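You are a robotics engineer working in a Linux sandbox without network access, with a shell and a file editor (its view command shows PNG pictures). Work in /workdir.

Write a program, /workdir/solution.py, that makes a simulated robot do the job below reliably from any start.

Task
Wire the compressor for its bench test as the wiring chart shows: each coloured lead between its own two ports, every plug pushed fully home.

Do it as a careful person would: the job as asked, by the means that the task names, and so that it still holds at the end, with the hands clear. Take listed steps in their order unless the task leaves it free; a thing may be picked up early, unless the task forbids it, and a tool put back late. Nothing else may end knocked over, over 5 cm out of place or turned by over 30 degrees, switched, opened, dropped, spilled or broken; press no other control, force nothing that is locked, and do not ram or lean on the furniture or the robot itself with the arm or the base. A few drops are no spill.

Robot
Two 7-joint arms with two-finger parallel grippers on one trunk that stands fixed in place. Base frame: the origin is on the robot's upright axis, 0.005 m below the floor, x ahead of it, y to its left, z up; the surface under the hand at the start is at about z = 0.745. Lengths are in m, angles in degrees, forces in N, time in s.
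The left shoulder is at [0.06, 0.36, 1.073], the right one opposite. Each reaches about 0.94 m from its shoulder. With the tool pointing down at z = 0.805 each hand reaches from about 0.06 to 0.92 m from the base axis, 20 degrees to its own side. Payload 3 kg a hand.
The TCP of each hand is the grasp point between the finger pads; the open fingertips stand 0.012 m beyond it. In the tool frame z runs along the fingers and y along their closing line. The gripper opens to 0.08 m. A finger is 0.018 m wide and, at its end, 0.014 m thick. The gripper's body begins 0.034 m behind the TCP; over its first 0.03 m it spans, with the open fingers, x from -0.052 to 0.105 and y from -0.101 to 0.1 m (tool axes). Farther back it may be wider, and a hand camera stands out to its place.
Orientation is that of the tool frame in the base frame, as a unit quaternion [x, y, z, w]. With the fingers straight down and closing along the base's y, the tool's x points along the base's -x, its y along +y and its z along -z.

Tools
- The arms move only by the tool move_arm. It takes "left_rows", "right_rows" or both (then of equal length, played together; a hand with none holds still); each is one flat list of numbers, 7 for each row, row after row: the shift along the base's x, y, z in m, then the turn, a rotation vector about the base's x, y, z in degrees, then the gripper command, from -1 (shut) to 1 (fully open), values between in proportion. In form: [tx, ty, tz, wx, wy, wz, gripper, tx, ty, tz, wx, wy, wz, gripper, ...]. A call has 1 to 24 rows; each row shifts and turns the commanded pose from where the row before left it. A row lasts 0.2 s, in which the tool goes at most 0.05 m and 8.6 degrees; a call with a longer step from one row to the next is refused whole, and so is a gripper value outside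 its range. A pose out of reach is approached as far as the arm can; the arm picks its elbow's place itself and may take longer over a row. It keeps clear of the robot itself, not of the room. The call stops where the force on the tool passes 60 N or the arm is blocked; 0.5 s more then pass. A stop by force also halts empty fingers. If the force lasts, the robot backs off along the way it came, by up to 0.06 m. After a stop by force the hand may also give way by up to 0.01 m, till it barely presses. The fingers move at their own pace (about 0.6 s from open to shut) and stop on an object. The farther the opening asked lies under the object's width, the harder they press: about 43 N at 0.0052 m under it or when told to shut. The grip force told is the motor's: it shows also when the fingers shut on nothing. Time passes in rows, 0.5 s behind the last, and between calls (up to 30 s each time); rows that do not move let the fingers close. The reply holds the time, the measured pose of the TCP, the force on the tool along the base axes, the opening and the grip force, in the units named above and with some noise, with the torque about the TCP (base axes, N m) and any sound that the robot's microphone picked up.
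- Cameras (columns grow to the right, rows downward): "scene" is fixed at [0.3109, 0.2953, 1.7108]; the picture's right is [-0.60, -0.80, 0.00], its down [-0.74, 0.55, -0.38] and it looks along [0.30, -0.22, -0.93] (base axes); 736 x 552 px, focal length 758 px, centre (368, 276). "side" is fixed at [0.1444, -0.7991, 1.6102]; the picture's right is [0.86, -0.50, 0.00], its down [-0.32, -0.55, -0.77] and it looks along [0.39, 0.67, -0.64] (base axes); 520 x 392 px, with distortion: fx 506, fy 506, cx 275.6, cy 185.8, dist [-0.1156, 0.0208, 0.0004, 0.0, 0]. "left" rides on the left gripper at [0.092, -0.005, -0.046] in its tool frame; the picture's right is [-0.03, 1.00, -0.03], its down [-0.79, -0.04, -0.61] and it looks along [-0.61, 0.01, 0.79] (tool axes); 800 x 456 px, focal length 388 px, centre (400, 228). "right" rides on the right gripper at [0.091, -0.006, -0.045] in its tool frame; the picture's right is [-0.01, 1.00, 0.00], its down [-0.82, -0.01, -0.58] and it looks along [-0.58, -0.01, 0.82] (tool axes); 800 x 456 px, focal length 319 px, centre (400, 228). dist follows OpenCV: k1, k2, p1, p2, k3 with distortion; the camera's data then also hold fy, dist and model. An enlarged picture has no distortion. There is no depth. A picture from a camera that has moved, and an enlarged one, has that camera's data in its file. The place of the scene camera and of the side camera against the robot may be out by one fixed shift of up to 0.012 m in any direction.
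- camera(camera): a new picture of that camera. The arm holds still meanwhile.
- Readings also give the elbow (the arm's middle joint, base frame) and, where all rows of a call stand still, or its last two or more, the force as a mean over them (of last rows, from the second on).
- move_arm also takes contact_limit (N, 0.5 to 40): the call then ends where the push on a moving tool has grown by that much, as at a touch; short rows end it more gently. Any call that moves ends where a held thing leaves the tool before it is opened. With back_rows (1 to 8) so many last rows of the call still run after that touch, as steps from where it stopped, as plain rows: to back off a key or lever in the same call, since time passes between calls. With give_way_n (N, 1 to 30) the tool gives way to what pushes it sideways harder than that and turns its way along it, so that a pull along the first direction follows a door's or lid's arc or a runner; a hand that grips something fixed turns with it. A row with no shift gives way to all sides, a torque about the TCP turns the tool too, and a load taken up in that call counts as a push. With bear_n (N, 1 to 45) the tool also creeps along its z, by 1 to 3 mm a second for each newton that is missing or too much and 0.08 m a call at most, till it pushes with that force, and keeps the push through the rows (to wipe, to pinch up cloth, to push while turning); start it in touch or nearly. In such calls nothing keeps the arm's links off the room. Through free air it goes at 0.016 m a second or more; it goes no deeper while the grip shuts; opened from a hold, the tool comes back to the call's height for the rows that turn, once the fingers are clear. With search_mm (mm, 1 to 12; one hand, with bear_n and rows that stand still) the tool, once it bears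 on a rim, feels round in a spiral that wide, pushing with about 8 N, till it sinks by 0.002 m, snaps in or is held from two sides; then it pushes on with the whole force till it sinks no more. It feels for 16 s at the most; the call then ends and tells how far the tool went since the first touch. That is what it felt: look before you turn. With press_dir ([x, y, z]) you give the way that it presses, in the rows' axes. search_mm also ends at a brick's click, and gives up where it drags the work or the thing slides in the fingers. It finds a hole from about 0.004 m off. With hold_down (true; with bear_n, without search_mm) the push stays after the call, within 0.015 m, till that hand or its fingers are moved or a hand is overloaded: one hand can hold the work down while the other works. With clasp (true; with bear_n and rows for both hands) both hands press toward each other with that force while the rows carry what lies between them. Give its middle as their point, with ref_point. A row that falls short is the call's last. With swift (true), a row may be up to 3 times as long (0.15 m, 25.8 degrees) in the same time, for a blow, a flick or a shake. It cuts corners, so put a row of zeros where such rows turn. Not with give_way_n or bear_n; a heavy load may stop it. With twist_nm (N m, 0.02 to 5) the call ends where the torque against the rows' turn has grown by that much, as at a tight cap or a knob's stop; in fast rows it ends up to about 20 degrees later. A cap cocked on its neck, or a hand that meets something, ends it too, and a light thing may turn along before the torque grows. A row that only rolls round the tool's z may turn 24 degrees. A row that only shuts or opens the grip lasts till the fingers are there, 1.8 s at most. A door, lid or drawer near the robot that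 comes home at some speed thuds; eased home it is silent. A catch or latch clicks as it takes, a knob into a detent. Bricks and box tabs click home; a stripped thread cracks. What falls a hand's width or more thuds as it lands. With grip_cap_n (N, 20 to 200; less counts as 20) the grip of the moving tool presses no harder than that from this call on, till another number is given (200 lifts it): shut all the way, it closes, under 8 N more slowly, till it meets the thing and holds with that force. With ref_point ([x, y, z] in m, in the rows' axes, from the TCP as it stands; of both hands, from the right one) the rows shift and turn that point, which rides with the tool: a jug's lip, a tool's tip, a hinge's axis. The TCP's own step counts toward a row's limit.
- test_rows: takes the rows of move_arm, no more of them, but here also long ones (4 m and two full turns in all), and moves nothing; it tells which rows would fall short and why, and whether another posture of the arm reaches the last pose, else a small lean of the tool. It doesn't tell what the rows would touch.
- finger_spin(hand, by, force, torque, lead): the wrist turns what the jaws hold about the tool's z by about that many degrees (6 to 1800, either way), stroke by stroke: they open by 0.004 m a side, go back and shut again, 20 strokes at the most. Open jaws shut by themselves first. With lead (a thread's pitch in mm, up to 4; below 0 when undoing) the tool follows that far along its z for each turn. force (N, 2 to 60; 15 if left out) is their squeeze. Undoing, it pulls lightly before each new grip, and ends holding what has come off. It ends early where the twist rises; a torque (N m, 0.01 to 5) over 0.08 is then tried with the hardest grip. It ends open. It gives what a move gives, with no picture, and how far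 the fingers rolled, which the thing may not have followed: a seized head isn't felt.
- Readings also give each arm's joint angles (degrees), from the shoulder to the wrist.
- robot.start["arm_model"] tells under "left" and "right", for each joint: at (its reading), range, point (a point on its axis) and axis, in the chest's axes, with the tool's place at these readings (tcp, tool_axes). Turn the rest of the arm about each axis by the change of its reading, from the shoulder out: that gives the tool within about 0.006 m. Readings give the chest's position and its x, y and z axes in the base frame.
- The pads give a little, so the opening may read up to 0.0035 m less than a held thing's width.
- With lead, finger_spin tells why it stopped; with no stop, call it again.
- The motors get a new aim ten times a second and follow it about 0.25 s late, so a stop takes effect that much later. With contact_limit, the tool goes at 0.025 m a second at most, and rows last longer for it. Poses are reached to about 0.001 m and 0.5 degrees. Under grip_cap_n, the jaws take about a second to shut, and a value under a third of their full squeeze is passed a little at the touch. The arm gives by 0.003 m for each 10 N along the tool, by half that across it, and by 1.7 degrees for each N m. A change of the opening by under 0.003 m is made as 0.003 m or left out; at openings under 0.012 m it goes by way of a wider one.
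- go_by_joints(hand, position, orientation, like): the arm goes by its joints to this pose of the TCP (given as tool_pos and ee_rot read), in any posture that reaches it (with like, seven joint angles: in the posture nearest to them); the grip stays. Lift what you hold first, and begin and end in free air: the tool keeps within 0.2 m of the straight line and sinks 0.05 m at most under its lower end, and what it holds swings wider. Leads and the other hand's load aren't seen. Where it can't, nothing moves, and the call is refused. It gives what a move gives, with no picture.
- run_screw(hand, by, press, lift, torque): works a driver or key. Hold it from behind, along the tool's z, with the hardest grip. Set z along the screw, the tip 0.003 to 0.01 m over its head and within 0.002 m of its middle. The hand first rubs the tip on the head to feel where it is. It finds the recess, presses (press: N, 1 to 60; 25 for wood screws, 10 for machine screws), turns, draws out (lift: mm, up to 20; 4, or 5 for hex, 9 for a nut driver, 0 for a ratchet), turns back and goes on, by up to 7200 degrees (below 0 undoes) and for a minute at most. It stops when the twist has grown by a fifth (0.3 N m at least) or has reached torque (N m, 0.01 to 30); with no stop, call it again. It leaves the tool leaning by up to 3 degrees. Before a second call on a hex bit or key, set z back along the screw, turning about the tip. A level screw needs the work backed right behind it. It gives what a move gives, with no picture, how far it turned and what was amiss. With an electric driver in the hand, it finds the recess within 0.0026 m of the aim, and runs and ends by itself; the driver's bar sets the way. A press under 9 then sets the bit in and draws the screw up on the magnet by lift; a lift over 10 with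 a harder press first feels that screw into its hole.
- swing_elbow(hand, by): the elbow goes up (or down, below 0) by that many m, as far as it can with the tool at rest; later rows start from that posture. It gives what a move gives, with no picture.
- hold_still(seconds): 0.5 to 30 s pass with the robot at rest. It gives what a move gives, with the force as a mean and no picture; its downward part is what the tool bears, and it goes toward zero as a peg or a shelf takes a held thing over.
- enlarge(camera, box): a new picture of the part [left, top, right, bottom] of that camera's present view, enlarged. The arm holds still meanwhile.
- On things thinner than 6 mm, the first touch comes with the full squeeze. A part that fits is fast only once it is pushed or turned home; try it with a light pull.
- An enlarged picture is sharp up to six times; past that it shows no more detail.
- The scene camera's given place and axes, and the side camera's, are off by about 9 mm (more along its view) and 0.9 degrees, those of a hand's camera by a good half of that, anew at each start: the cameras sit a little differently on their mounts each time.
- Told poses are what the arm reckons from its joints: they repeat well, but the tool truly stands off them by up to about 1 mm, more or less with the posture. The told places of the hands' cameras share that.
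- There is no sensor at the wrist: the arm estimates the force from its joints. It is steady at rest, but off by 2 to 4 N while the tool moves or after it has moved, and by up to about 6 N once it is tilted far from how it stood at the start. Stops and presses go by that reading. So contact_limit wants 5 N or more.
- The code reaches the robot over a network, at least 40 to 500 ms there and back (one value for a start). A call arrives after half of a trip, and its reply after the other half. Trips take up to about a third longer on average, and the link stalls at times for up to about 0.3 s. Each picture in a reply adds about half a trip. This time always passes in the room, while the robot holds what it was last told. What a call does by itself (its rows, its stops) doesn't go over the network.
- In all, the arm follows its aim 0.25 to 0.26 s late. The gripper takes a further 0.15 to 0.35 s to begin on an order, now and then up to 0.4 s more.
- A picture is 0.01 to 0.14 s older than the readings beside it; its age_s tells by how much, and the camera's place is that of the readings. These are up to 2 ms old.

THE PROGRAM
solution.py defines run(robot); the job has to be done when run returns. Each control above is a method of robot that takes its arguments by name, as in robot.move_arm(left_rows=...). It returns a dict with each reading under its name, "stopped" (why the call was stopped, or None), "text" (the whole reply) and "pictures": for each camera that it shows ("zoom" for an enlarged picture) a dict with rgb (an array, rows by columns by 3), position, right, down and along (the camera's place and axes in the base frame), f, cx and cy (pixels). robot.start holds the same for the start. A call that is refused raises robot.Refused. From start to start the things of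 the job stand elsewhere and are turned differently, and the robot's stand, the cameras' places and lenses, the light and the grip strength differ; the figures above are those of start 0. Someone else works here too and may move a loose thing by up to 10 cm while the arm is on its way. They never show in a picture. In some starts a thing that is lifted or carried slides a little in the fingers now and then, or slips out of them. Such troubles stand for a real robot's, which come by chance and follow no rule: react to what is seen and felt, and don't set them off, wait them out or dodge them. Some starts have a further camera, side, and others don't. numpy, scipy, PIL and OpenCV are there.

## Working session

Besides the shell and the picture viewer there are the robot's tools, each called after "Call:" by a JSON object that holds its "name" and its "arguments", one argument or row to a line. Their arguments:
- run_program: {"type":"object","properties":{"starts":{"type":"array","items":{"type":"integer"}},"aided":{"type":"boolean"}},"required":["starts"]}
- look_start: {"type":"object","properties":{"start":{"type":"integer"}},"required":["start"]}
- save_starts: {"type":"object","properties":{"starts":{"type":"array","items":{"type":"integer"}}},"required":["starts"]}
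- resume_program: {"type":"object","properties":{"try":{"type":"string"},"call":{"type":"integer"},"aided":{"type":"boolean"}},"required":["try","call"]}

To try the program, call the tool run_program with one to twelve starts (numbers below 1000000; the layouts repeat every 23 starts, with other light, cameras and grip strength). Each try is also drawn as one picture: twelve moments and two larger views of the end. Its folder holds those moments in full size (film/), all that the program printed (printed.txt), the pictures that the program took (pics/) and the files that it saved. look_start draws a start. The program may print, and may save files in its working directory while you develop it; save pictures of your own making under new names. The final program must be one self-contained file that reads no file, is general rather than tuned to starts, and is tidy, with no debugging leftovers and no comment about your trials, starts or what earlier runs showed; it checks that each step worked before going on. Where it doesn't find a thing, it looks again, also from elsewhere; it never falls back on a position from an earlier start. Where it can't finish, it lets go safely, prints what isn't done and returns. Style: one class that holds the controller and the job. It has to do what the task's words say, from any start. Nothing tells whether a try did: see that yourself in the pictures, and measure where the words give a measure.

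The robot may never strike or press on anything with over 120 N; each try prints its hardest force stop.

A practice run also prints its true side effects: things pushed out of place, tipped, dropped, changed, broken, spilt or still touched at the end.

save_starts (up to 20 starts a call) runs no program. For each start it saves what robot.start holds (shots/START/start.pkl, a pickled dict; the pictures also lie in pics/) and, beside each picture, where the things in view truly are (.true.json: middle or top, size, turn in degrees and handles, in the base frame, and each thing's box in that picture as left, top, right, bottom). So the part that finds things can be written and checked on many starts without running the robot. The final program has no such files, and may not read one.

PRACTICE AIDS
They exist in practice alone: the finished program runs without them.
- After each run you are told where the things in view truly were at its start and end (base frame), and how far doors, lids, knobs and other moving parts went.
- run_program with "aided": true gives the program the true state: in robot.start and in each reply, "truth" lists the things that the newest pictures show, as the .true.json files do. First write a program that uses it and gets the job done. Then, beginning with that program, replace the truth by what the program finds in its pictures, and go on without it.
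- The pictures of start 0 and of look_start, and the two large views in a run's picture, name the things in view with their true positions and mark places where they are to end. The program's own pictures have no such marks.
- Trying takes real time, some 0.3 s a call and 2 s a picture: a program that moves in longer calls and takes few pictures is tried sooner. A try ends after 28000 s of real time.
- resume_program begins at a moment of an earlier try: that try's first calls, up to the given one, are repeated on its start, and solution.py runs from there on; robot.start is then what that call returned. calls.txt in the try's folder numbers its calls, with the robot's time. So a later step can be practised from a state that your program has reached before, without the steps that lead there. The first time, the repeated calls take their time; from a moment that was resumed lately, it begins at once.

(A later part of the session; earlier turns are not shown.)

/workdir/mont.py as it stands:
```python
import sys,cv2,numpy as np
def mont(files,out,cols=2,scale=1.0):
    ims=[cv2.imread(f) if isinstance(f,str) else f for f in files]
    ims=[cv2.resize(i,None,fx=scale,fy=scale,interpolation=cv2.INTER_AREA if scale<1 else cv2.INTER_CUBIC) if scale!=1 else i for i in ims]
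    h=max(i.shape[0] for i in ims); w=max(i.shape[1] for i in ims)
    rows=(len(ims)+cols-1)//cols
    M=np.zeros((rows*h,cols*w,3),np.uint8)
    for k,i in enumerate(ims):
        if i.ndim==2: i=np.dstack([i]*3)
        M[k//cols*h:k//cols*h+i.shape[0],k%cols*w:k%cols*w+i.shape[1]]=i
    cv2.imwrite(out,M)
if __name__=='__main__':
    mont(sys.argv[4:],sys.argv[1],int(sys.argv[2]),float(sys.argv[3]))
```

View /workdir/v/a.png

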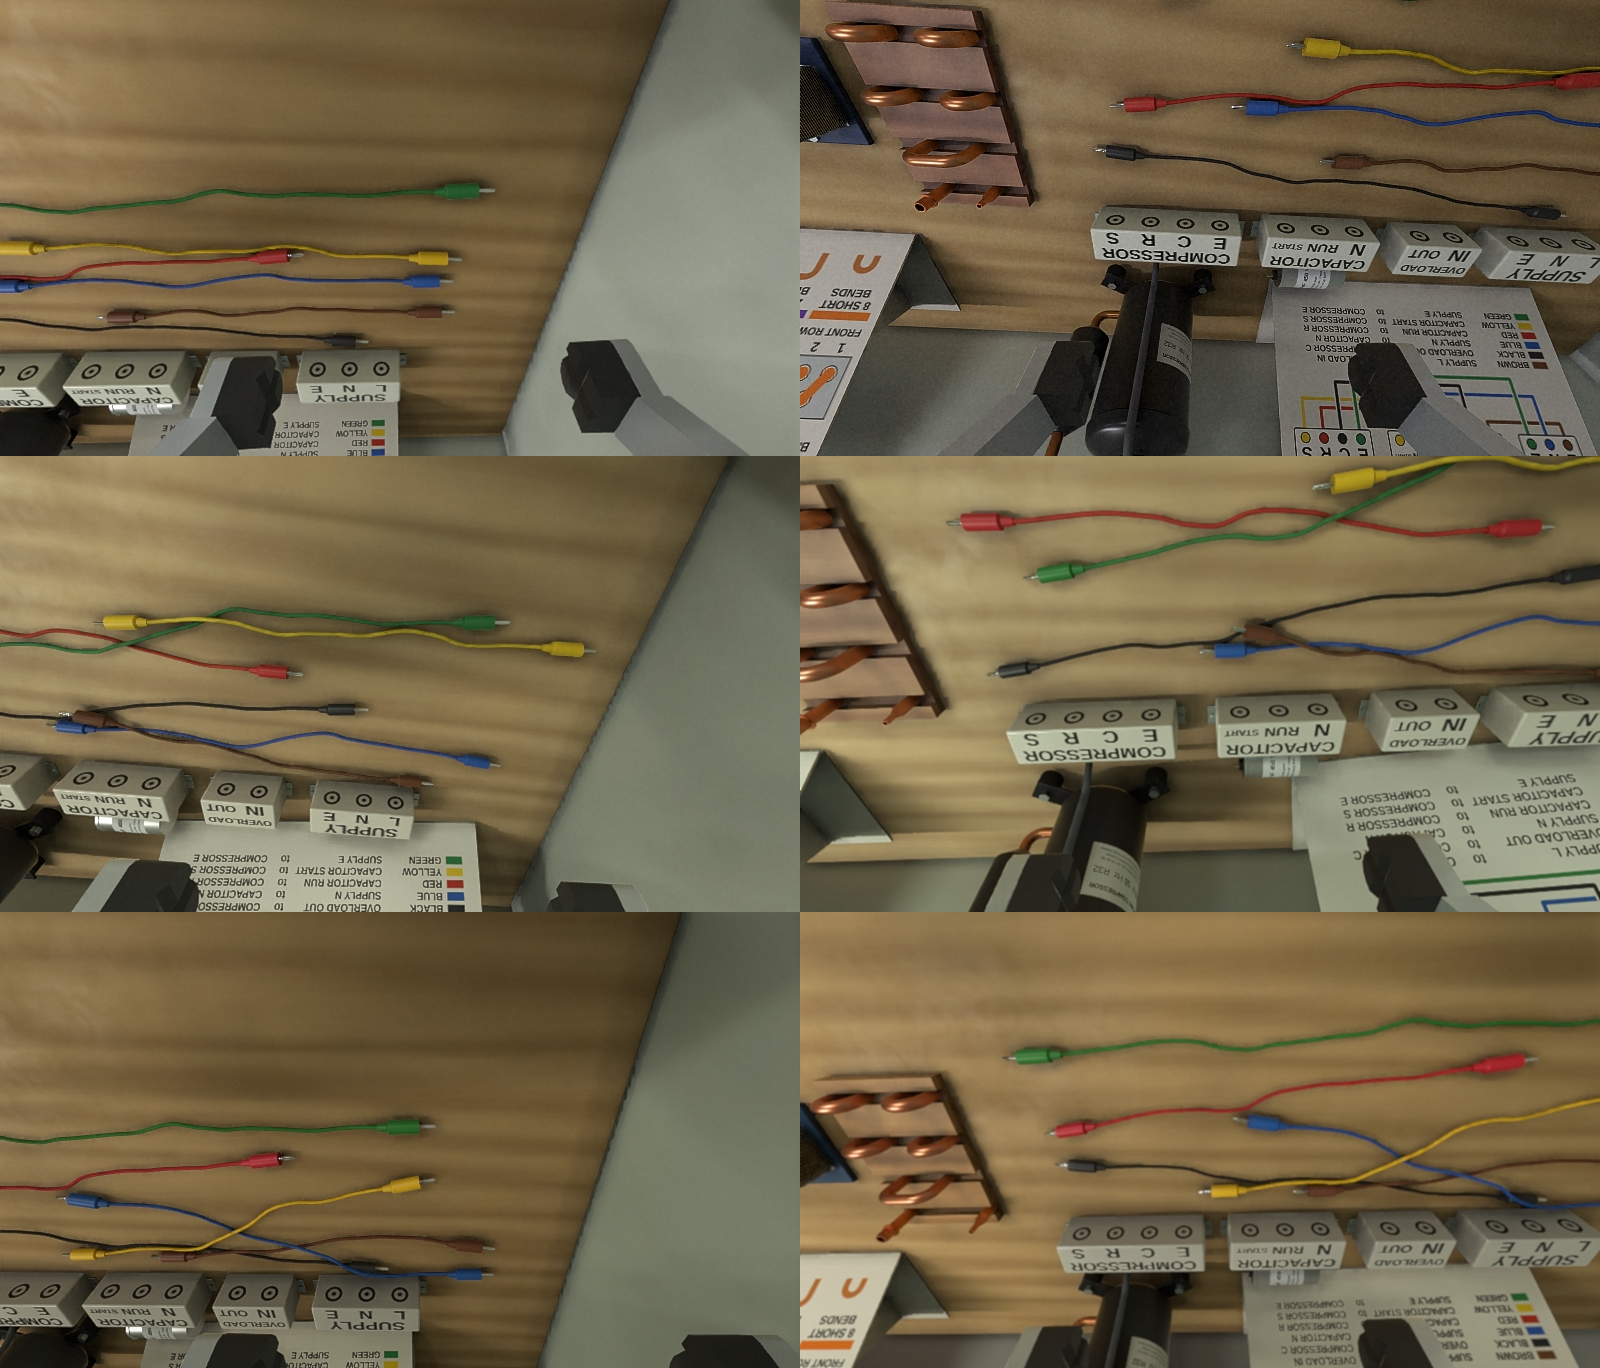

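```bash
cd /workdir; cat > base.py <<'E'
import numpy as np, pickle, time
from scipy.spatial.transform import Rotation as Rot
np.set_printoptions(precision=4,suppress=True,linewidth=200)
def ori(heading,tilt):
    """tool x (camera side) toward heading, fingers leaning that way by tilt"""
    h=np.radians(heading);t=np.radians(tilt)
    d=np.array([np.cos(h),np.sin(h),0]);u=np.array([0,0,1.])
    x=d*np.cos(t)+u*np.sin(t); z=d*np.sin(t)-u*np.cos(t)
    return np.column_stack([x,np.cross(z,x),z])
class B:
    def __init__(s,robot):
        s.r=robot; s.last=robot.start; s.grip={h:robot.start[h+'_gripper_width']/0.04-1 for h in('left','right')}; s.log=[]
    def pose(s,h): return np.array(s.last[h+'_tool_pos']),Rot.from_quat(s.last[h+'_ee_rot']).as_matrix()
    def show(s,h,tag=''):
        L=s.last; print(tag,h,'t',L['clock'],L[h+'_tool_pos'],'F',L[h+'_ft_force'],'M',L[h+'_moment'],'w',L[h+'_gripper_width'],L[h+'_gripper_force'],'q',L[h+'_joint angles'],L['stopped'],flush=True)
    def rows(s,h,rows,**k):
        s.last=s.r.move_arm(**{h+'_rows':[float(v) for r in rows for v in r]},**k); return s.last
    def go(s,h,p,R=None,g=None,step=0.045,via=None,**k):
        p0,R0=s.pose(h)
        if R is None:R=R0
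        if g is not None:s.grip[h]=g
        d=np.array(p)-p0; w=Rot.from_matrix(R@R0.T).as_rotvec(degrees=True)
        n=int(max(1,np.ceil(np.linalg.norm(d)/step),np.ceil(np.linalg.norm(w)/8)))
        rows=[[*(d/n),*(w/n),s.grip[h]]]*n
        t=time.time()
        for i in range(0,n,24): s.rows(h,rows[i:i+24],**k)
        p1,R1=s.pose(h)
        s.show(h,f'go err {1000*(p1-p).round(4)} {Rot.from_matrix(R1@R.T).as_rotvec(degrees=True).round(2)} real {time.time()-t:.1f}')
    def pic(s,c,box=None):
        r=s.r.camera(camera=c) if box is None else s.r.enlarge(camera=c,box=box)
        P=list(r['pictures'].values())[0]
        s.log.append(dict(cam=c,box=box,pic=P,pose={h:s.pose(h) for h in('left','right')},truth=r.get('truth')))
        return r
    def save(s): pickle.dump(s.log,open('log.pkl','wb'))
E
cat > e1.py <<'E'
def run(robot):
    b=B(robot)
    try:
        h='right'
        b.go(h,[0.62,-0.1,0.88],ori(180,0)); print(b.last['text']); print(b.last.keys(), b.last['pictures'].keys())
        r=b.pic(h); print(r['text'], r.keys())
        b.go(h,[0.70,-0.1,0.86],ori(180,0)); b.pic(h)
        r=b.pic(h,[300,200,500,400]); print(r['text'],{k:(v if k!='rgb' else v.shape) for k,v in r['pictures']['zoom'].items()})
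        try:
            r=b.pic(h,[300,400,500,520]); print(r['text'],{k:(v if k!='rgb' else v.shape) for k,v in r['pictures']['zoom'].items()})
        except robot.Refused as e: print('refused',e)
        b.go(h,[0.68,-0.0,0.88],ori(220,0)); b.pic(h)
        b.go(h,[0.65,-0.20,0.85],ori(270,25)); b.pic(h)
        b.go(h,[0.65,-0.20,0.80],ori(270,25)); b.pic(h)
        b.pic(h,[300,100,500,330])
        b.go(h,[0.60,-0.05,0.90],ori(0,25),g=-0.5); b.pic(h)
        b.go('left',[0.60,0.15,0.88],ori(90,-10)); b.pic('left')
        b.go('left',[0.60,0.2,0.92],ori(90,-35)); b.pic('left')
        b.pic('left',[300,150,500,350])
        b.pic('scene');b.pic('side')
    finally: b.save()
E
cat base.py e1.py > solution.py
```

```text
(no output)
```

Call:
{"name": "run_program", "arguments": {
  "starts": [0],
  "aided": true
}}

```text
start 0: the program ran to its end; ended at 22 s after 22 calls; force stops 0; side effects: none; picture: runs/003_start0/film.png
truly, at the start (base frame, m): brown test lead middle [0.67, 0.202, 0.747]; brown test plug middle [0.679, 0.394, 0.752], turned -6.0 degrees; brown test plug middle [0.661, 0.01, 0.752], turned -4.0 degrees; black test lead middle [0.689, 0.017, 0.747]; black test plug middle [0.729, 0.281, 0.752], turned 9.0 degrees; black test plug middle [0.649, -0.247, 0.752], turned 20.0 degrees; blue test lead middle [0.612, 0.148, 0.747]; blue test plug middle [0.624, 0.39, 0.752], turned 22.0 degrees; blue test plug middle [0.6, -0.094, 0.752], turned 17.0 degrees; red test lead middle [0.586, 0.003, 0.747]; red test plug middle [0.575, 0.225, 0.752], turned 13.0 degrees; red test plug middle [0.597, -0.219, 0.752], turned 16.0 degrees; yellow test lead middle [0.567, 0.177, 0.747]; yellow test plug middle [0.589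, 0.398, 0.752], turned 1.0 degrees; yellow test plug middle [0.546, -0.045, 0.752], turned 6.0 degrees; green test lead middle [0.501, 0.122, 0.747]
truly, at the end (base frame, m): brown test lead middle [0.67, 0.202, 0.747]; brown test plug middle [0.679, 0.394, 0.752], turned -6.0 degrees; brown test plug middle [0.661, 0.01, 0.752], turned -4.0 degrees; black test lead middle [0.689, 0.017, 0.747]; black test plug middle [0.649, -0.247, 0.752], turned 20.0 degrees; blue test lead middle [0.612, 0.148, 0.747]; blue test plug middle [0.624, 0.39, 0.752], turned 22.0 degrees; blue test plug middle [0.6, -0.094, 0.752], turned 17.0 degrees; red test lead middle [0.586, 0.003, 0.747]; red test plug middle [0.575, 0.225, 0.752], turned 13.0 degrees; red test plug middle [0.597, -0.219, 0.752], turned 16.0 degrees; yellow test lead middle [0.567, 0.177, 0.747]; yellow test plug middle [0.589, 0.398, 0.752], turned 1.0 degrees; yellow test plug middle [0.546, -0.045, 0.752], turned 6.0 degrees; green test lead middle [0.501, 0.122, 0.747]; green test plug middle [0.499, -0.18, 0.752], turned 61.0 degrees
 angles: [19.3, 26.2, 5.8, 112.3, -3.9, 41.7, 27.4]
right_elbow: [0.2591, -0.2819, 1.3201]
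right joints allow a turn about the tool's z of: [130.0, -270.0]
chest position: [0.0, 0.0001, 1.0731]
chest axes: [[1.0, 0.0001, -0.0001], [-0.0001, 1.0, 0.0], [0.0001, 0.0, 1.0]]
dict_keys(['stopped', 'text', 'clock', 'left_tool_pos', 'left_ee_rot', 'left_ft_force', 'left_moment', 'left_gripper_width', 'left_gripper_force', 'left_joint angles', 'left_elbow', 'right_tool_pos', 'right_ee_rot', 'right_ft_force', 'right_moment', 'right_gripper_width', 'right_gripper_force', 'right_joint angles', 'right_elbow', "right joints allow a turn about the tool's z of", 'chest position', 'chest axes', 'truth', 'pictures']) dict_keys([])
taken dict_keys(['stopped', 'text', 'taken', 'truth', 'pictures'])
go err [-1.1  0.9 -0.6] [0.   0.23 0.11] real 0.6 right t 3.3 [0.6989, -0.0991, 0.8594] F [-1.1, 0.9, -0.8] M [-0.2, -0.17, -0.08] w 0.08 0.0 q [18.1, 39.5, 4.9, 93.1, -4.1, 47.9, 24.5] None
2.28 times; it has an f, cx and cy of its own {'position': array([ 0.6085, -0.106 ,  0.9037]), 'right': array([ 0.0073,  0.9999, -0.0035]), 'down': array([ 0.8162, -0.0039,  0.5778]), 'along': array([ 0.5777, -0.007 , -0.8162]), 'f': 727.1, 'cx': 400.0, 'cy': 63.8, 'age_s': 0.024, 'rgb': (456, 800, 3)}
refused 520 is not a number from 0 to 456
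go err [ 0.1 -1.2  0. ] [ 0.12 -0.32 -0.12] real 1.0 right t 6.2 [0.6801, -0.0012, 0.88] F [-0.5, -0.2, -3.2] M [-0.07, 0.02, -0.05] w 0.08 0.0 q [19.8, 42.6, 13.0, 85.3, -11.0, 53.0, -3.9] None
go err [0.  1.  0.8] [0.01 0.21 0.2 ] real 1.0 right t 8.8 [0.65, -0.199, 0.8508] F [0.1, 1.3, -0.3] M [-0.29, -0.01, 0.05] w 0.08 0.0 q [12.5, 33.4, 9.1, 104.7, -34.5, 57.0, -46.9] None
go err [ 0.3 -0.3 -0.3] [-0.16  0.16 -0.04] real 0.6 right t 10.4 [0.6503, -0.2003, 0.7997] F [-0.9, 0.4, 0.4] M [-0.12, -0.1, -0.02] w 0.08 0.2 q [13.2, 39.2, 7.8, 103.3, -36.4, 53.3, -44.1] None
go err [ 0.2 -0.2  0.2] [ 0.27 -0.18 -0.17] real 1.5 right t 14.4 [0.6002, -0.0502, 0.9002] F [-0.4, -0.5, -1.4] M [-0.03, -0.01, 0.08] w 0.0203 0.0 q [7.7, 22.8, 21.3, 122.1, -56.3, 22.5, -103.7] None
go err [ 1.1 -0.2  0.3] [ 0.02  0.06 -0.25] real 1.5 left t 18.0 [0.6011, 0.1498, 0.8803] F [-2.2, 2.1, 1.2] M [-0.35, -0.25, 0.13] w 0.08 0.0 q [11.5, 20.5, 8.4, 123.2, 11.9, 33.9, -80.7] None
go err [-0.7  0.7 -0.5] [-0.23  0.05  0.15] real 0.8 left t 20.1 [0.5993, 0.2007, 0.9195] F [-1.3, 1.6, 0.5] M [-0.34, -0.31, -0.04] w 0.08 0.0 q [-8.9, 15.5, 18.9, 126.2, 46.4, 43.1, -116.6] None
```

```bash
cd /workdir; ls runs/003_start0 runs/003_start0/pics; head -c 1500 runs/003_start0/printed.txt; cat runs/003_start0/calls.txt | cut -c1-150| head -8; python3 mont.py v/a.png 2 1 $(ls runs/003_start0/pics/*.png | grep -v 000_ | head -6);  python3 mont.py v/b.png 2 1 $(ls runs/003_start0/pics/*.png | grep -v 000_ | tail -n +7|head -6)
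```

```text
runs/003_start0:
calls.txt
film
film.png
log.pkl
pics
printed.txt
solution.py

runs/003_start0/pics:
000_left.json
000_left.png
000_right.json
000_right.png
000_scene.json
000_scene.png
000_side.json
000_side.png
002_right.json
002_right.png
004_right.json
004_right.png
005_zoom.json
005_zoom.png
008_right.json
008_right.png
010_right.json
010_right.png
012_right.json
012_right.png
013_zoom.json
013_zoom.png
016_right.json
016_right.png
018_left.json
018_left.png
021_left.json
021_left.png
022_zoom.json
022_zoom.png
023_scene.json
023_scene.png
024_side.json
024_side.png
go err [ 0.3 -0.5  0.4] [0.   0.11 0.  ] real 0.8 right t 1.6 [0.6203, -0.1005, 0.8804] F [-1.4, 1.2, -1.3] M [-0.26, -0.2, 0.06] w 0.08 0.1 q [19.3, 26.2, 5.8, 112.3, -3.9, 41.7, 27.4] None
clock: 1.6
left_tool_pos: [0.3926, 0.3627, 1.0191]
left_ee_rot: [-0.001, 1.0, 0.0, 0.0]
left_ft_force: [-1.3, 0.1, 0.3]
left_moment: [-0.12, -0.23, 0.13]
left_gripper_width: 0.08
left_gripper_force: 0.0
left_joint angles: [-4.3, -35.8, 3.9, 160.5, 2.8, 55.3, -2.6]
left_elbow: [-0.058, 0.346, 1.3771]
right_tool_pos: [0.6203, -0.1005, 0.8804]
right_ee_rot: [0.0, 1.0, 0.0, -0.001]
right_ft_force: [-1.4, 1.2, -1.3]
right_moment: [-0.26, -0.2, 0.06]
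right_gripper_width: 0.08
right_gripper_force: 0.1
right_joint angles: [19.3, 26.2, 5.8, 112.3, -3.9, 41.7, 27.4]
right_elbow: [0.2591, -0.2819, 1.3201]
right joints allow a turn about the tool's z of: [130.0, -270.0]
chest position: [0.0, 0.0001, 1.0731]
chest axes: [[1.0, 0.0001, -0.0001], [-0.0001, 1.0, 0.0], [0.0001, 0.0, 1.0]]
dict_keys(['stopped', 'text', 'clock', 'left_tool_pos', 'left_ee_rot', 'left_ft_force', 'left_moment', 'left_gripper_width', 'left_gripper_force', 'left_joint angles', 'left_elbow', 'right_tool_pos', 'right_ee_rot', 'right_ft_force', 'right_moment', 'right_gripper_width', 'right_gripper_force', 'right_joint angles', 'right_elbow', "right joints allow a turn about the tool's z of", 'chest position', 'chest axes', 'truth', 'pictures']) dict_keys([])
taken dict_keys(['stopped', 'text', 'taken', 'truth', 'pictures'])
go err 1 1.6 s move_arm
2 1.9 s camera
3 3.3 s move_arm
4 3.6 s camera
5 4.0 s enlarge
6 6.2 s move_arm
7 6.5 s camera
8 8.8 s move_arm
```

View /workdir/v/a.png

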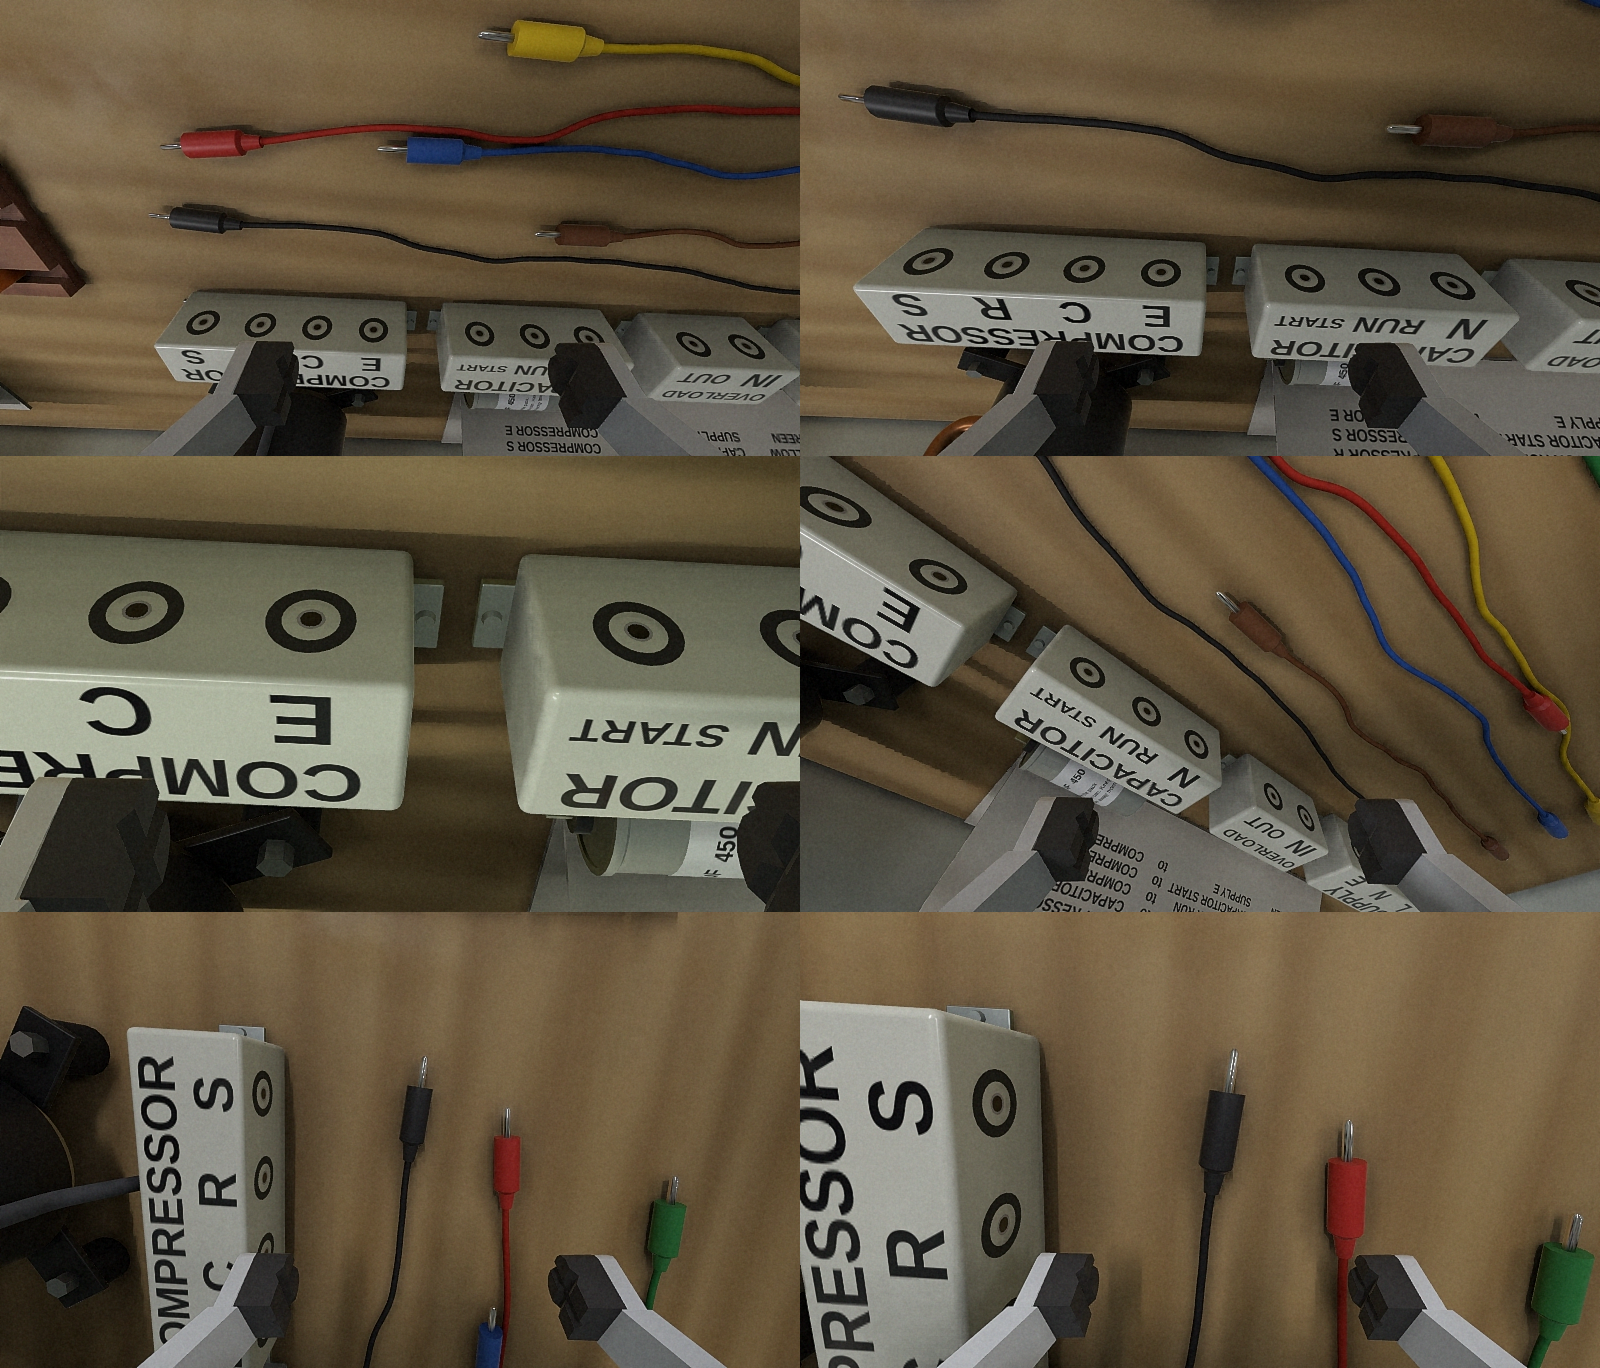

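View /workdir/v/b.png

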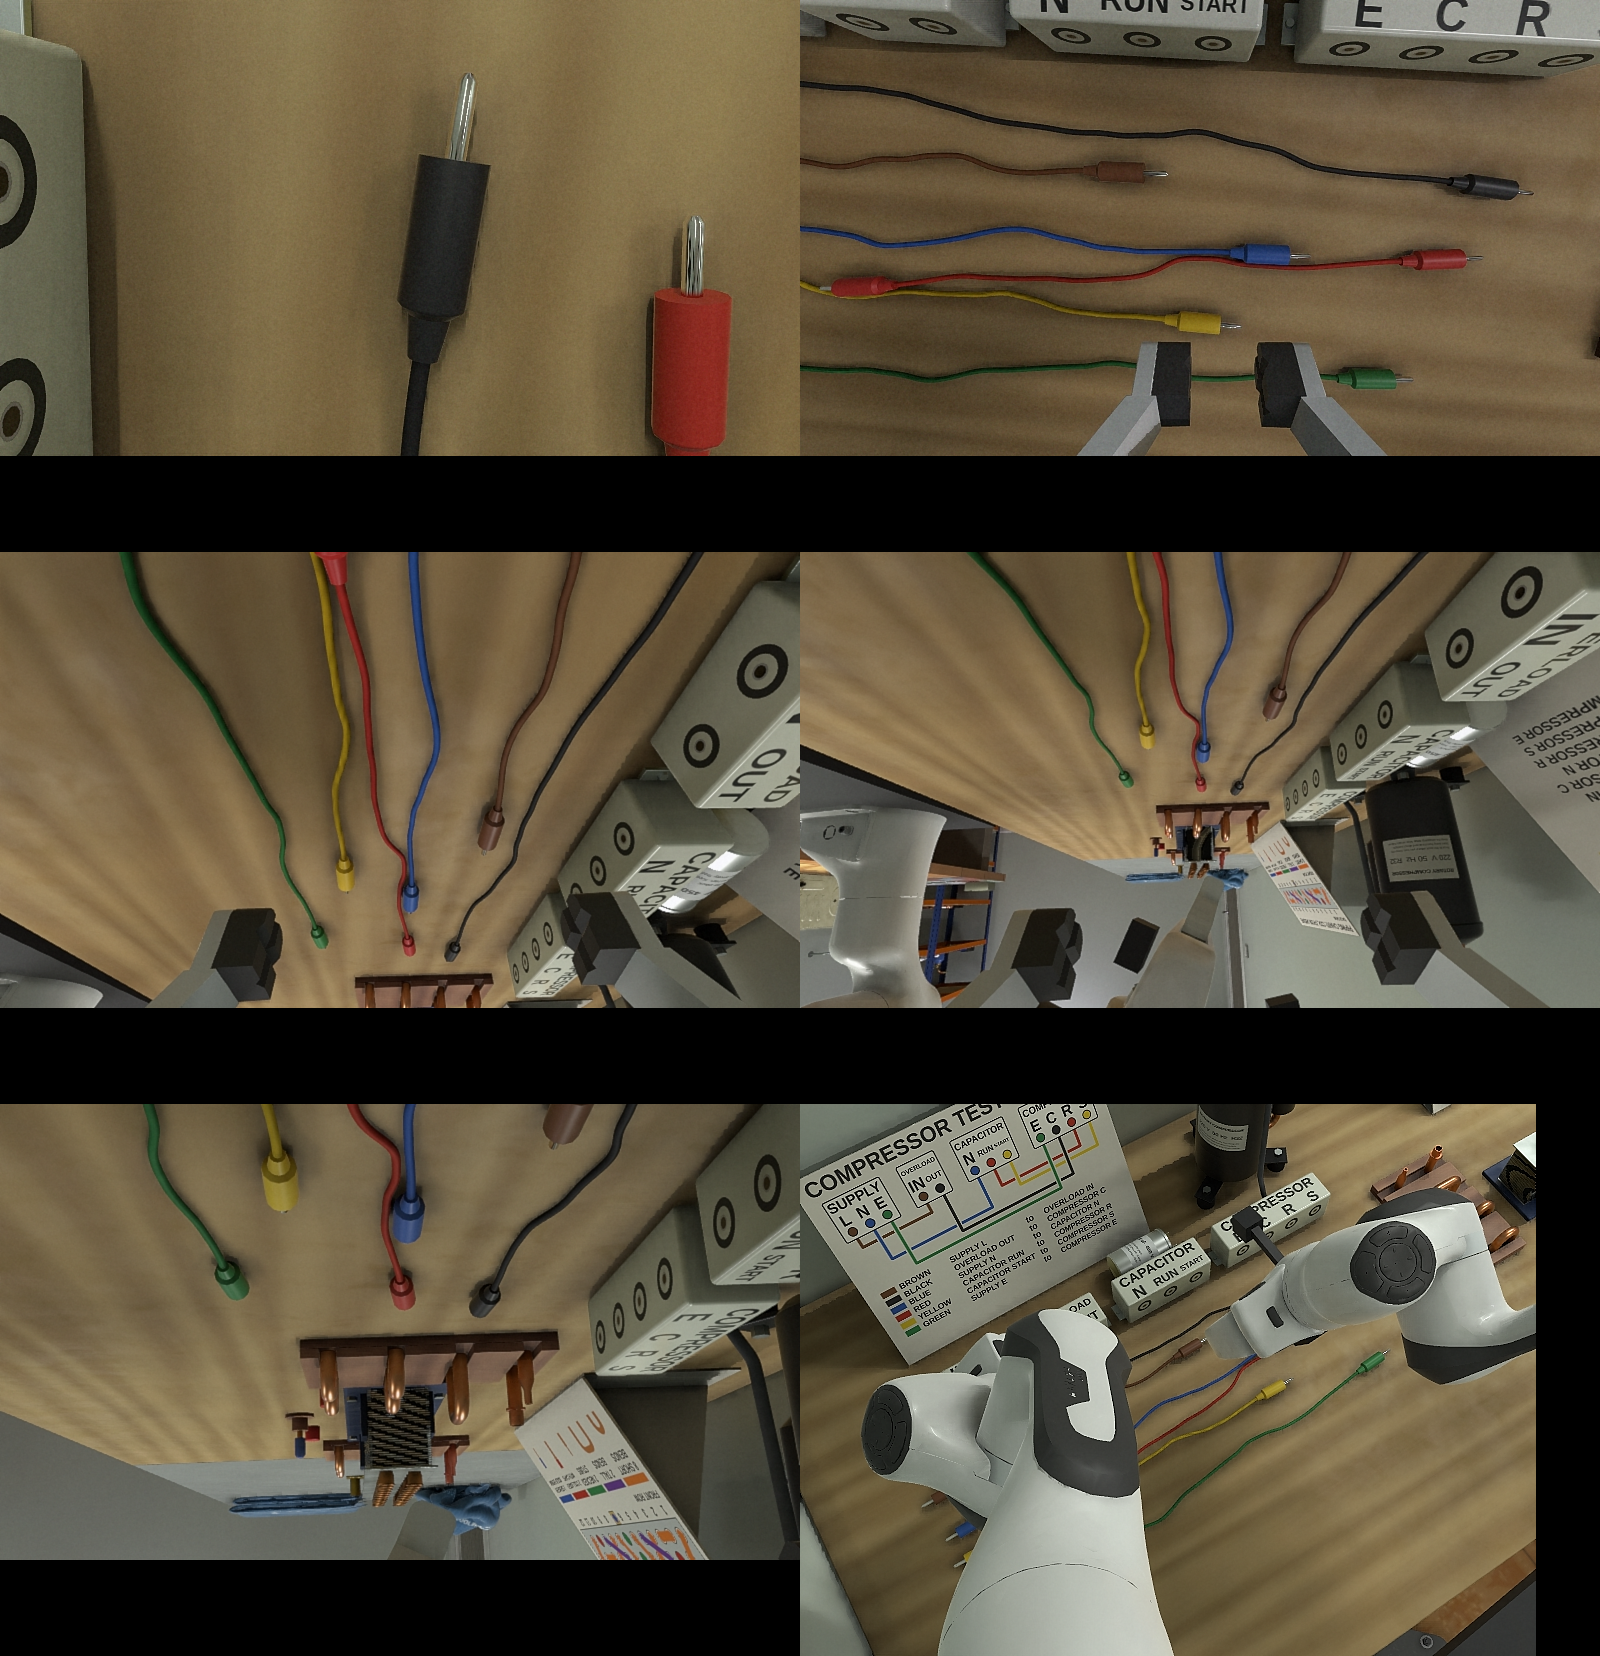

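```bash
cd /workdir; cat > e2.py <<'E'
def proj(P,X):
    d=np.array(X)-P['position']; return np.array([P['cx']+P['f']*(d@P['right'])/(d@P['along']),P['cy']+P['f']*(d@P['down'])/(d@P['along'])])
def boxat(P,X,hw,hh):
    u,v=proj(P,X); H,W=P['rgb'].shape[:2]; u=np.clip(u,hw,W-hw); v=np.clip(v,hh,H-hh)
    return [int(u-hw),int(v-hh),int(u+hw),int(v+hh)]
def run(robot):
    b=B(robot)
    try:
        h='right'
        b.pic(h,[180,320,380,440]); b.pic(h,[500,320,700,440])
        for p,hd,t in [([0.62,-0.1,0.90],180,0),([0.70,-0.1,0.86],180,10),([0.68,-0.1,0.86],220,0),([0.68,-0.05,0.86],140,0),([0.66,0.0,0.86],270,0),([0.66,-0.05,0.86],0,40),([0.60,-0.05,0.85],0,50)]:
            b.go(h,p,ori(hd,t)); b.pic(h)
        b.go(h,[0.5,-0.02,1.0],ori(0,0),g=0)
        b.go('left',[0.5,0.2,1.06],ori(135,-10))
        b.go('left',[0.5,0.2,1.06],ori(90,-50)); P=b.pic('left')['pictures']['left']
        b.pic('left',boxat(P,b.pose(h)[0],70,40))
        b.go(h,[0.5,-0.02,1.0],ori(-90,0),g=0); P=b.pic('left')['pictures']['left']
        b.pic('left',boxat(P,b.pose(h)[0],70,40))
        b.go(h,[0.5,-0.02,1.0],ori(-135,0),g=0); P=b.pic('left')['pictures']['left']
        b.pic('left',boxat(P,b.pose(h)[0],70,40))
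        b.go(h,[0.5,-0.02,1.0],ori(-45,0),g=0); P=b.pic('left')['pictures']['left']
        b.pic('left',boxat(P,b.pose(h)[0],70,40))
        b.go(h,[0.4,-0.3,1.0],ori(-90,0),g=0)
        h='left'
        for p,hd,t in [([0.62,0.2,0.90],180,0),([0.70,0.2,0.86],180,10),([0.68,0.2,0.86],220,0),([0.68,0.2,0.86],140,0),([0.66,0.15,0.86],90,0),([0.66,0.2,0.86],0,40),([0.60,0.2,0.85],0,50)]:
            b.go(h,p,ori(hd,t)); b.pic(h)
    finally: b.save()
E
cat base.py e2.py > solution.py
```

```text
(no output)
```

Call:
{"name": "run_program", "arguments": {
  "starts": [0],
  "aided": true
}}

```text
start 0: the program ran to its end; ended at 63 s after 45 calls; force stops 0; side effects: none; picture: runs/004_start0/film.png
truly, at the start (base frame, m): brown test lead middle [0.67, 0.202, 0.747]; brown test plug middle [0.679, 0.394, 0.752], turned -6.0 degrees; brown test plug middle [0.661, 0.01, 0.752], turned -4.0 degrees; black test lead middle [0.689, 0.017, 0.747]; black test plug middle [0.729, 0.281, 0.752], turned 9.0 degrees; black test plug middle [0.649, -0.247, 0.752], turned 20.0 degrees; blue test lead middle [0.612, 0.148, 0.747]; blue test plug middle [0.624, 0.39, 0.752], turned 22.0 degrees; blue test plug middle [0.6, -0.094, 0.752], turned 17.0 degrees; red test lead middle [0.586, 0.003, 0.747]; red test plug middle [0.575, 0.225, 0.752], turned 13.0 degrees; red test plug middle [0.597, -0.219, 0.752], turned 16.0 degrees; yellow test lead middle [0.567, 0.177, 0.747]; yellow test plug middle [0.589, 0.398, 0.752], turned 1.0 degrees; yellow test plug middle [0.546, -0.045, 0.752], turned 6.0 degrees; green test lead middle [0.501, 0.122, 0.747]
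truly, at the end (base frame, m): brown test lead middle [0.67, 0.202, 0.747]; brown test plug middle [0.679, 0.394, 0.752], turned -6.0 degrees; brown test plug middle [0.661, 0.01, 0.752], turned -4.0 degrees; black test lead middle [0.689, 0.017, 0.747]; black test plug middle [0.729, 0.281, 0.752], turned 9.0 degrees; black test plug middle [0.649, -0.247, 0.752], turned 20.0 degrees; blue test lead middle [0.612, 0.148, 0.747]; blue test plug middle [0.624, 0.39, 0.752], turned 22.0 degrees; blue test plug middle [0.6, -0.094, 0.752], turned 17.0 degrees; red test lead middle [0.586, 0.003, 0.747]; red test plug middle [0.575, 0.225, 0.752], turned 13.0 degrees; red test plug middle [0.597, -0.219, 0.752], turned 16.0 degrees; yellow test lead middle [0.567, 0.177, 0.747]; yellow test plug middle [0.589, 0.398, 0.752], turned 1.0 degrees; yellow test plug middle [0.546, -0.045, 0.752], turned 6.0 degrees; green test lead middle [0.501, 0.122, 0.747]
 0.09  0.15] real 1.3 left t 25.4 [0.4998, 0.2006, 1.0601] F [-1.7, 0.1, 2.6] M [-0.1, -0.24, 0.03] w 0.08 0.2 q [13.4, -17.3, 5.2, 141.5, 8.3, 47.2, -31.5] None
go err [-0.4  0.1  1. ] [ 0.06 -0.22  0.1 ] real 1.2 left t 27.8 [0.4996, 0.2001, 1.061] F [-1.3, 0.0, 0.3] M [-0.13, -0.09, -0.24] w 0.08 0.0 q [30.4, -14.2, -24.4, 141.6, 53.9, 58.8, -116.2] None
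go err [0.1 0.1 0.2] [ 0.08 -0.08 -0.16] real 1.5 right t 31.9 [0.5001, -0.0199, 1.0002] F [0.6, -0.3, -1.7] M [0.0, 0.11, -0.05] w 0.04 0.0 q [16.4, 6.3, 21.7, 122.2, -2.9, 51.8, -50.0] None
go err [ 0.2 -0.2  0. ] [-0.02 -0.26 -0.18] real 1.0 right t 34.7 [0.5002, -0.0202, 1.0] F [0.0, -0.7, -0.2] M [0.07, -0.03, -0.09] w 0.04 0.1 q [18.8, 6.2, 19.3, 122.3, -2.8, 51.7, -5.1] None
go err [ 0.7 -0.6  0. ] [-0.15 -0.06  0.33] real 1.6 right t 38.7 [0.5007, -0.0206, 1.0] F [-0.3, 0.0, -0.7] M [-0.05, -0.04, -0.13] w 0.04 0.0 q [14.0, 6.6, 24.1, 122.0, -3.5, 52.1, -95.2] None
go err [-1.1  0.5  0.2] [ 0.32  0.   -0.08] real 1.1 right t 41.7 [0.3989, -0.2995, 1.0002] F [-0.3, 1.0, -1.4] M [-0.2, 0.02, -0.09] w 0.04 0.1 q [0.0, -31.7, 10.5, 160.4, 7.6, 51.1, -85.8] None
go err [ 0.2 -0.8 -0.8] [-0.23  0.    0.  ] real 1.9 left t 45.9 [0.6202, 0.1992, 0.8992] F [-1.2, 0.7, -0.7] M [-0.14, -0.25, 0.2] w 0.08 0.1 q [35.6, 20.5, -20.0, 119.9, 10.8, 41.2, 8.7] None
go err [-0.8 -0.1 -0.4] [ 0.22 -0.02 -0.13] real 0.7 left t 47.6 [0.6992, 0.1999, 0.8596] F [-0.3, 1.1, 1.0] M [-0.19, -0.15, 0.19] w 0.08 0.1 q [27.4, 40.3, -16.7, 91.5, 14.8, 60.3, 4.9] None
go err [ 0.6 -0.3  0.4] [-0.36 -0.01 -0.01] real 1.0 left t 50.0 [0.6806, 0.1997, 0.8604] F [-0.6, 1.2, -0.3] M [-0.04, -0.08, 0.06] w 0.08 0.1 q [38.2, 34.7, -25.7, 106.1, 21.3, 43.9, 41.0] None
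go err [-0.5 -0.3  0.6] [ 0.07 -0.15  0.01] real 1.4 left t 53.2 [0.6795, 0.1997, 0.8606] F [-1.6, 1.4, 1.1] M [-0.2, -0.33, 0.22] w 0.08 0.2 q [25.8, 32.0, -12.0, 107.0, 9.3, 41.8, -31.4] None
go err [-0.8  0.4 -0.2] [-0.08 -0.08 -0.08] real 1.0 left t 55.8 [0.6592, 0.1504, 0.8598] F [-3.3, 0.4, 0.8] M [-0.02, -0.41, 0.07] w 0.08 0.2 q [20.4, 30.7, -1.2, 108.3, 1.0, 40.9, -71.4] None
go err [ 1.2 -0.9 -0.2] [0.   0.12 0.  ] real 1.6 left t 59.8 [0.6612, 0.1991, 0.8598] F [0.3, -0.8, 0.5] M [0.04, -0.26, 0.11] w 0.08 0.1 q [64.5, 50.1, -62.0, 123.1, -59.3, -28.0, -85.1] None
go err [19.9  0.4  3.6] [-0.21  3.33 -0.1 ] real 1.0 left t 62.2 [0.6199, 0.2004, 0.8536] F [-0.5, -0.5, 1.3] M [-0.06, -0.17, 0.15] w 0.08 0.0 q [60.8, 39.8, -42.3, 140.3, -1.1, -33.0, -143.2] None
```

```bash
cd /workdir; R=runs/004_start0; head -9 $R/printed.txt; python3 mont.py v/a.png 2 1 $(ls $R/pics/*zoom.png) $(ls $R/pics/*left.png | sed -n 2,3p)
```

```text
go err [-0.1  0.1  0. ] [-0.11  0.11  0.  ] real 0.8 right t 2.3 [0.6199, -0.0999, 0.9] F [0.0, 1.4, -1.5] M [-0.28, -0.01, -0.06] w 0.08 0.1 q [19.2, 24.3, 6.0, 112.0, -3.6, 43.9, 27.3] None
go err [0.1 0.1 0.1] [0.14 0.21 0.33] real 0.6 right t 3.9 [0.7001, -0.0999, 0.8601] F [-1.0, 1.0, -1.9] M [-0.19, -0.16, -0.12] w 0.08 0.1 q [16.4, 44.7, 6.3, 82.0, -0.7, 62.9, 21.4] None
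go err [ 0.  -0.3  0.2] [-0.07 -0.15 -0.12] real 1.0 right t 6.5 [0.68, -0.1003, 0.8602] F [-0.2, -0.3, -3.3] M [0.01, -0.02, -0.09] w 0.08 0.1 q [12.2, 36.9, 11.8, 98.5, -9.9, 45.5, -11.1] None
go err [ 0.2 -0.7 -0.1] [ 0.11 -0.04 -0.39] real 1.3 right t 9.7 [0.6802, -0.0507, 0.8599] F [-0.2, 2.0, -0.4] M [-0.16, -0.04, -0.11] w 0.08 0.0 q [28.7, 39.6, -2.6, 92.7, 2.4, 47.7, 65.6] None
go err [-0.7  0.8 -0.7] [0.  0.  0.4] real 2.0 right t 14.3 [0.6593, 0.0008, 0.8593] F [-0.7, 0.1, -1.8] M [-0.13, 0.02, 0.01] w 0.08 0.0 q [13.3, 43.2, 21.5, 90.1, -19.0, 50.4, -48.7] None
go err [ 0.6 -0.7  1.4] [ 0.04  0.27 -0.11] real 1.8 right t 18.3 [0.6606, -0.0507, 0.8614] F [0.5, -0.2, -0.8] M [0.0, 0.19, -0.03] w 0.08 0.1 q [21.6, 32.9, 3.6, 109.8, -90.0, 17.0, -71.7] None
go err [0.4 0.2 0. ] [ 0.   -0.16  0.  ] real 0.6 right t 19.9 [0.6004, -0.0498, 0.85] F [-0.4, 1.8, -0.2] M [-0.06, 0.05, -0.08] w 0.08 0.1 q [28.1, 27.6, 3.0, 119.9, -118.2, 27.5, -39.0] None
go err [-0.5  1.1 -0.2] [-0.23  0.11  0.11] real 1.2 right t 22.6 [0.4995, -0.0189, 0.9998] F [0.6, 1.6, -1.0] M [-0.31, 0.08, -0.07] w 0.04 0.2 q [11.5, 6.8, 26.9, 121.9, -4.0, 52.3, -139.4] None
go err [-0.2  0.6  0.1] [-0.05  0.09  0.15] real 1.3 left t 25.4 [0.4998, 0.2006, 1.0601] F [-1.7, 0.1, 2.6] M [-0.1, -0.24, 0.03] w 0.08 0.2 q [13.4, -17.3, 5.2, 141.5, 8.3, 47.2, -31.5] None
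```

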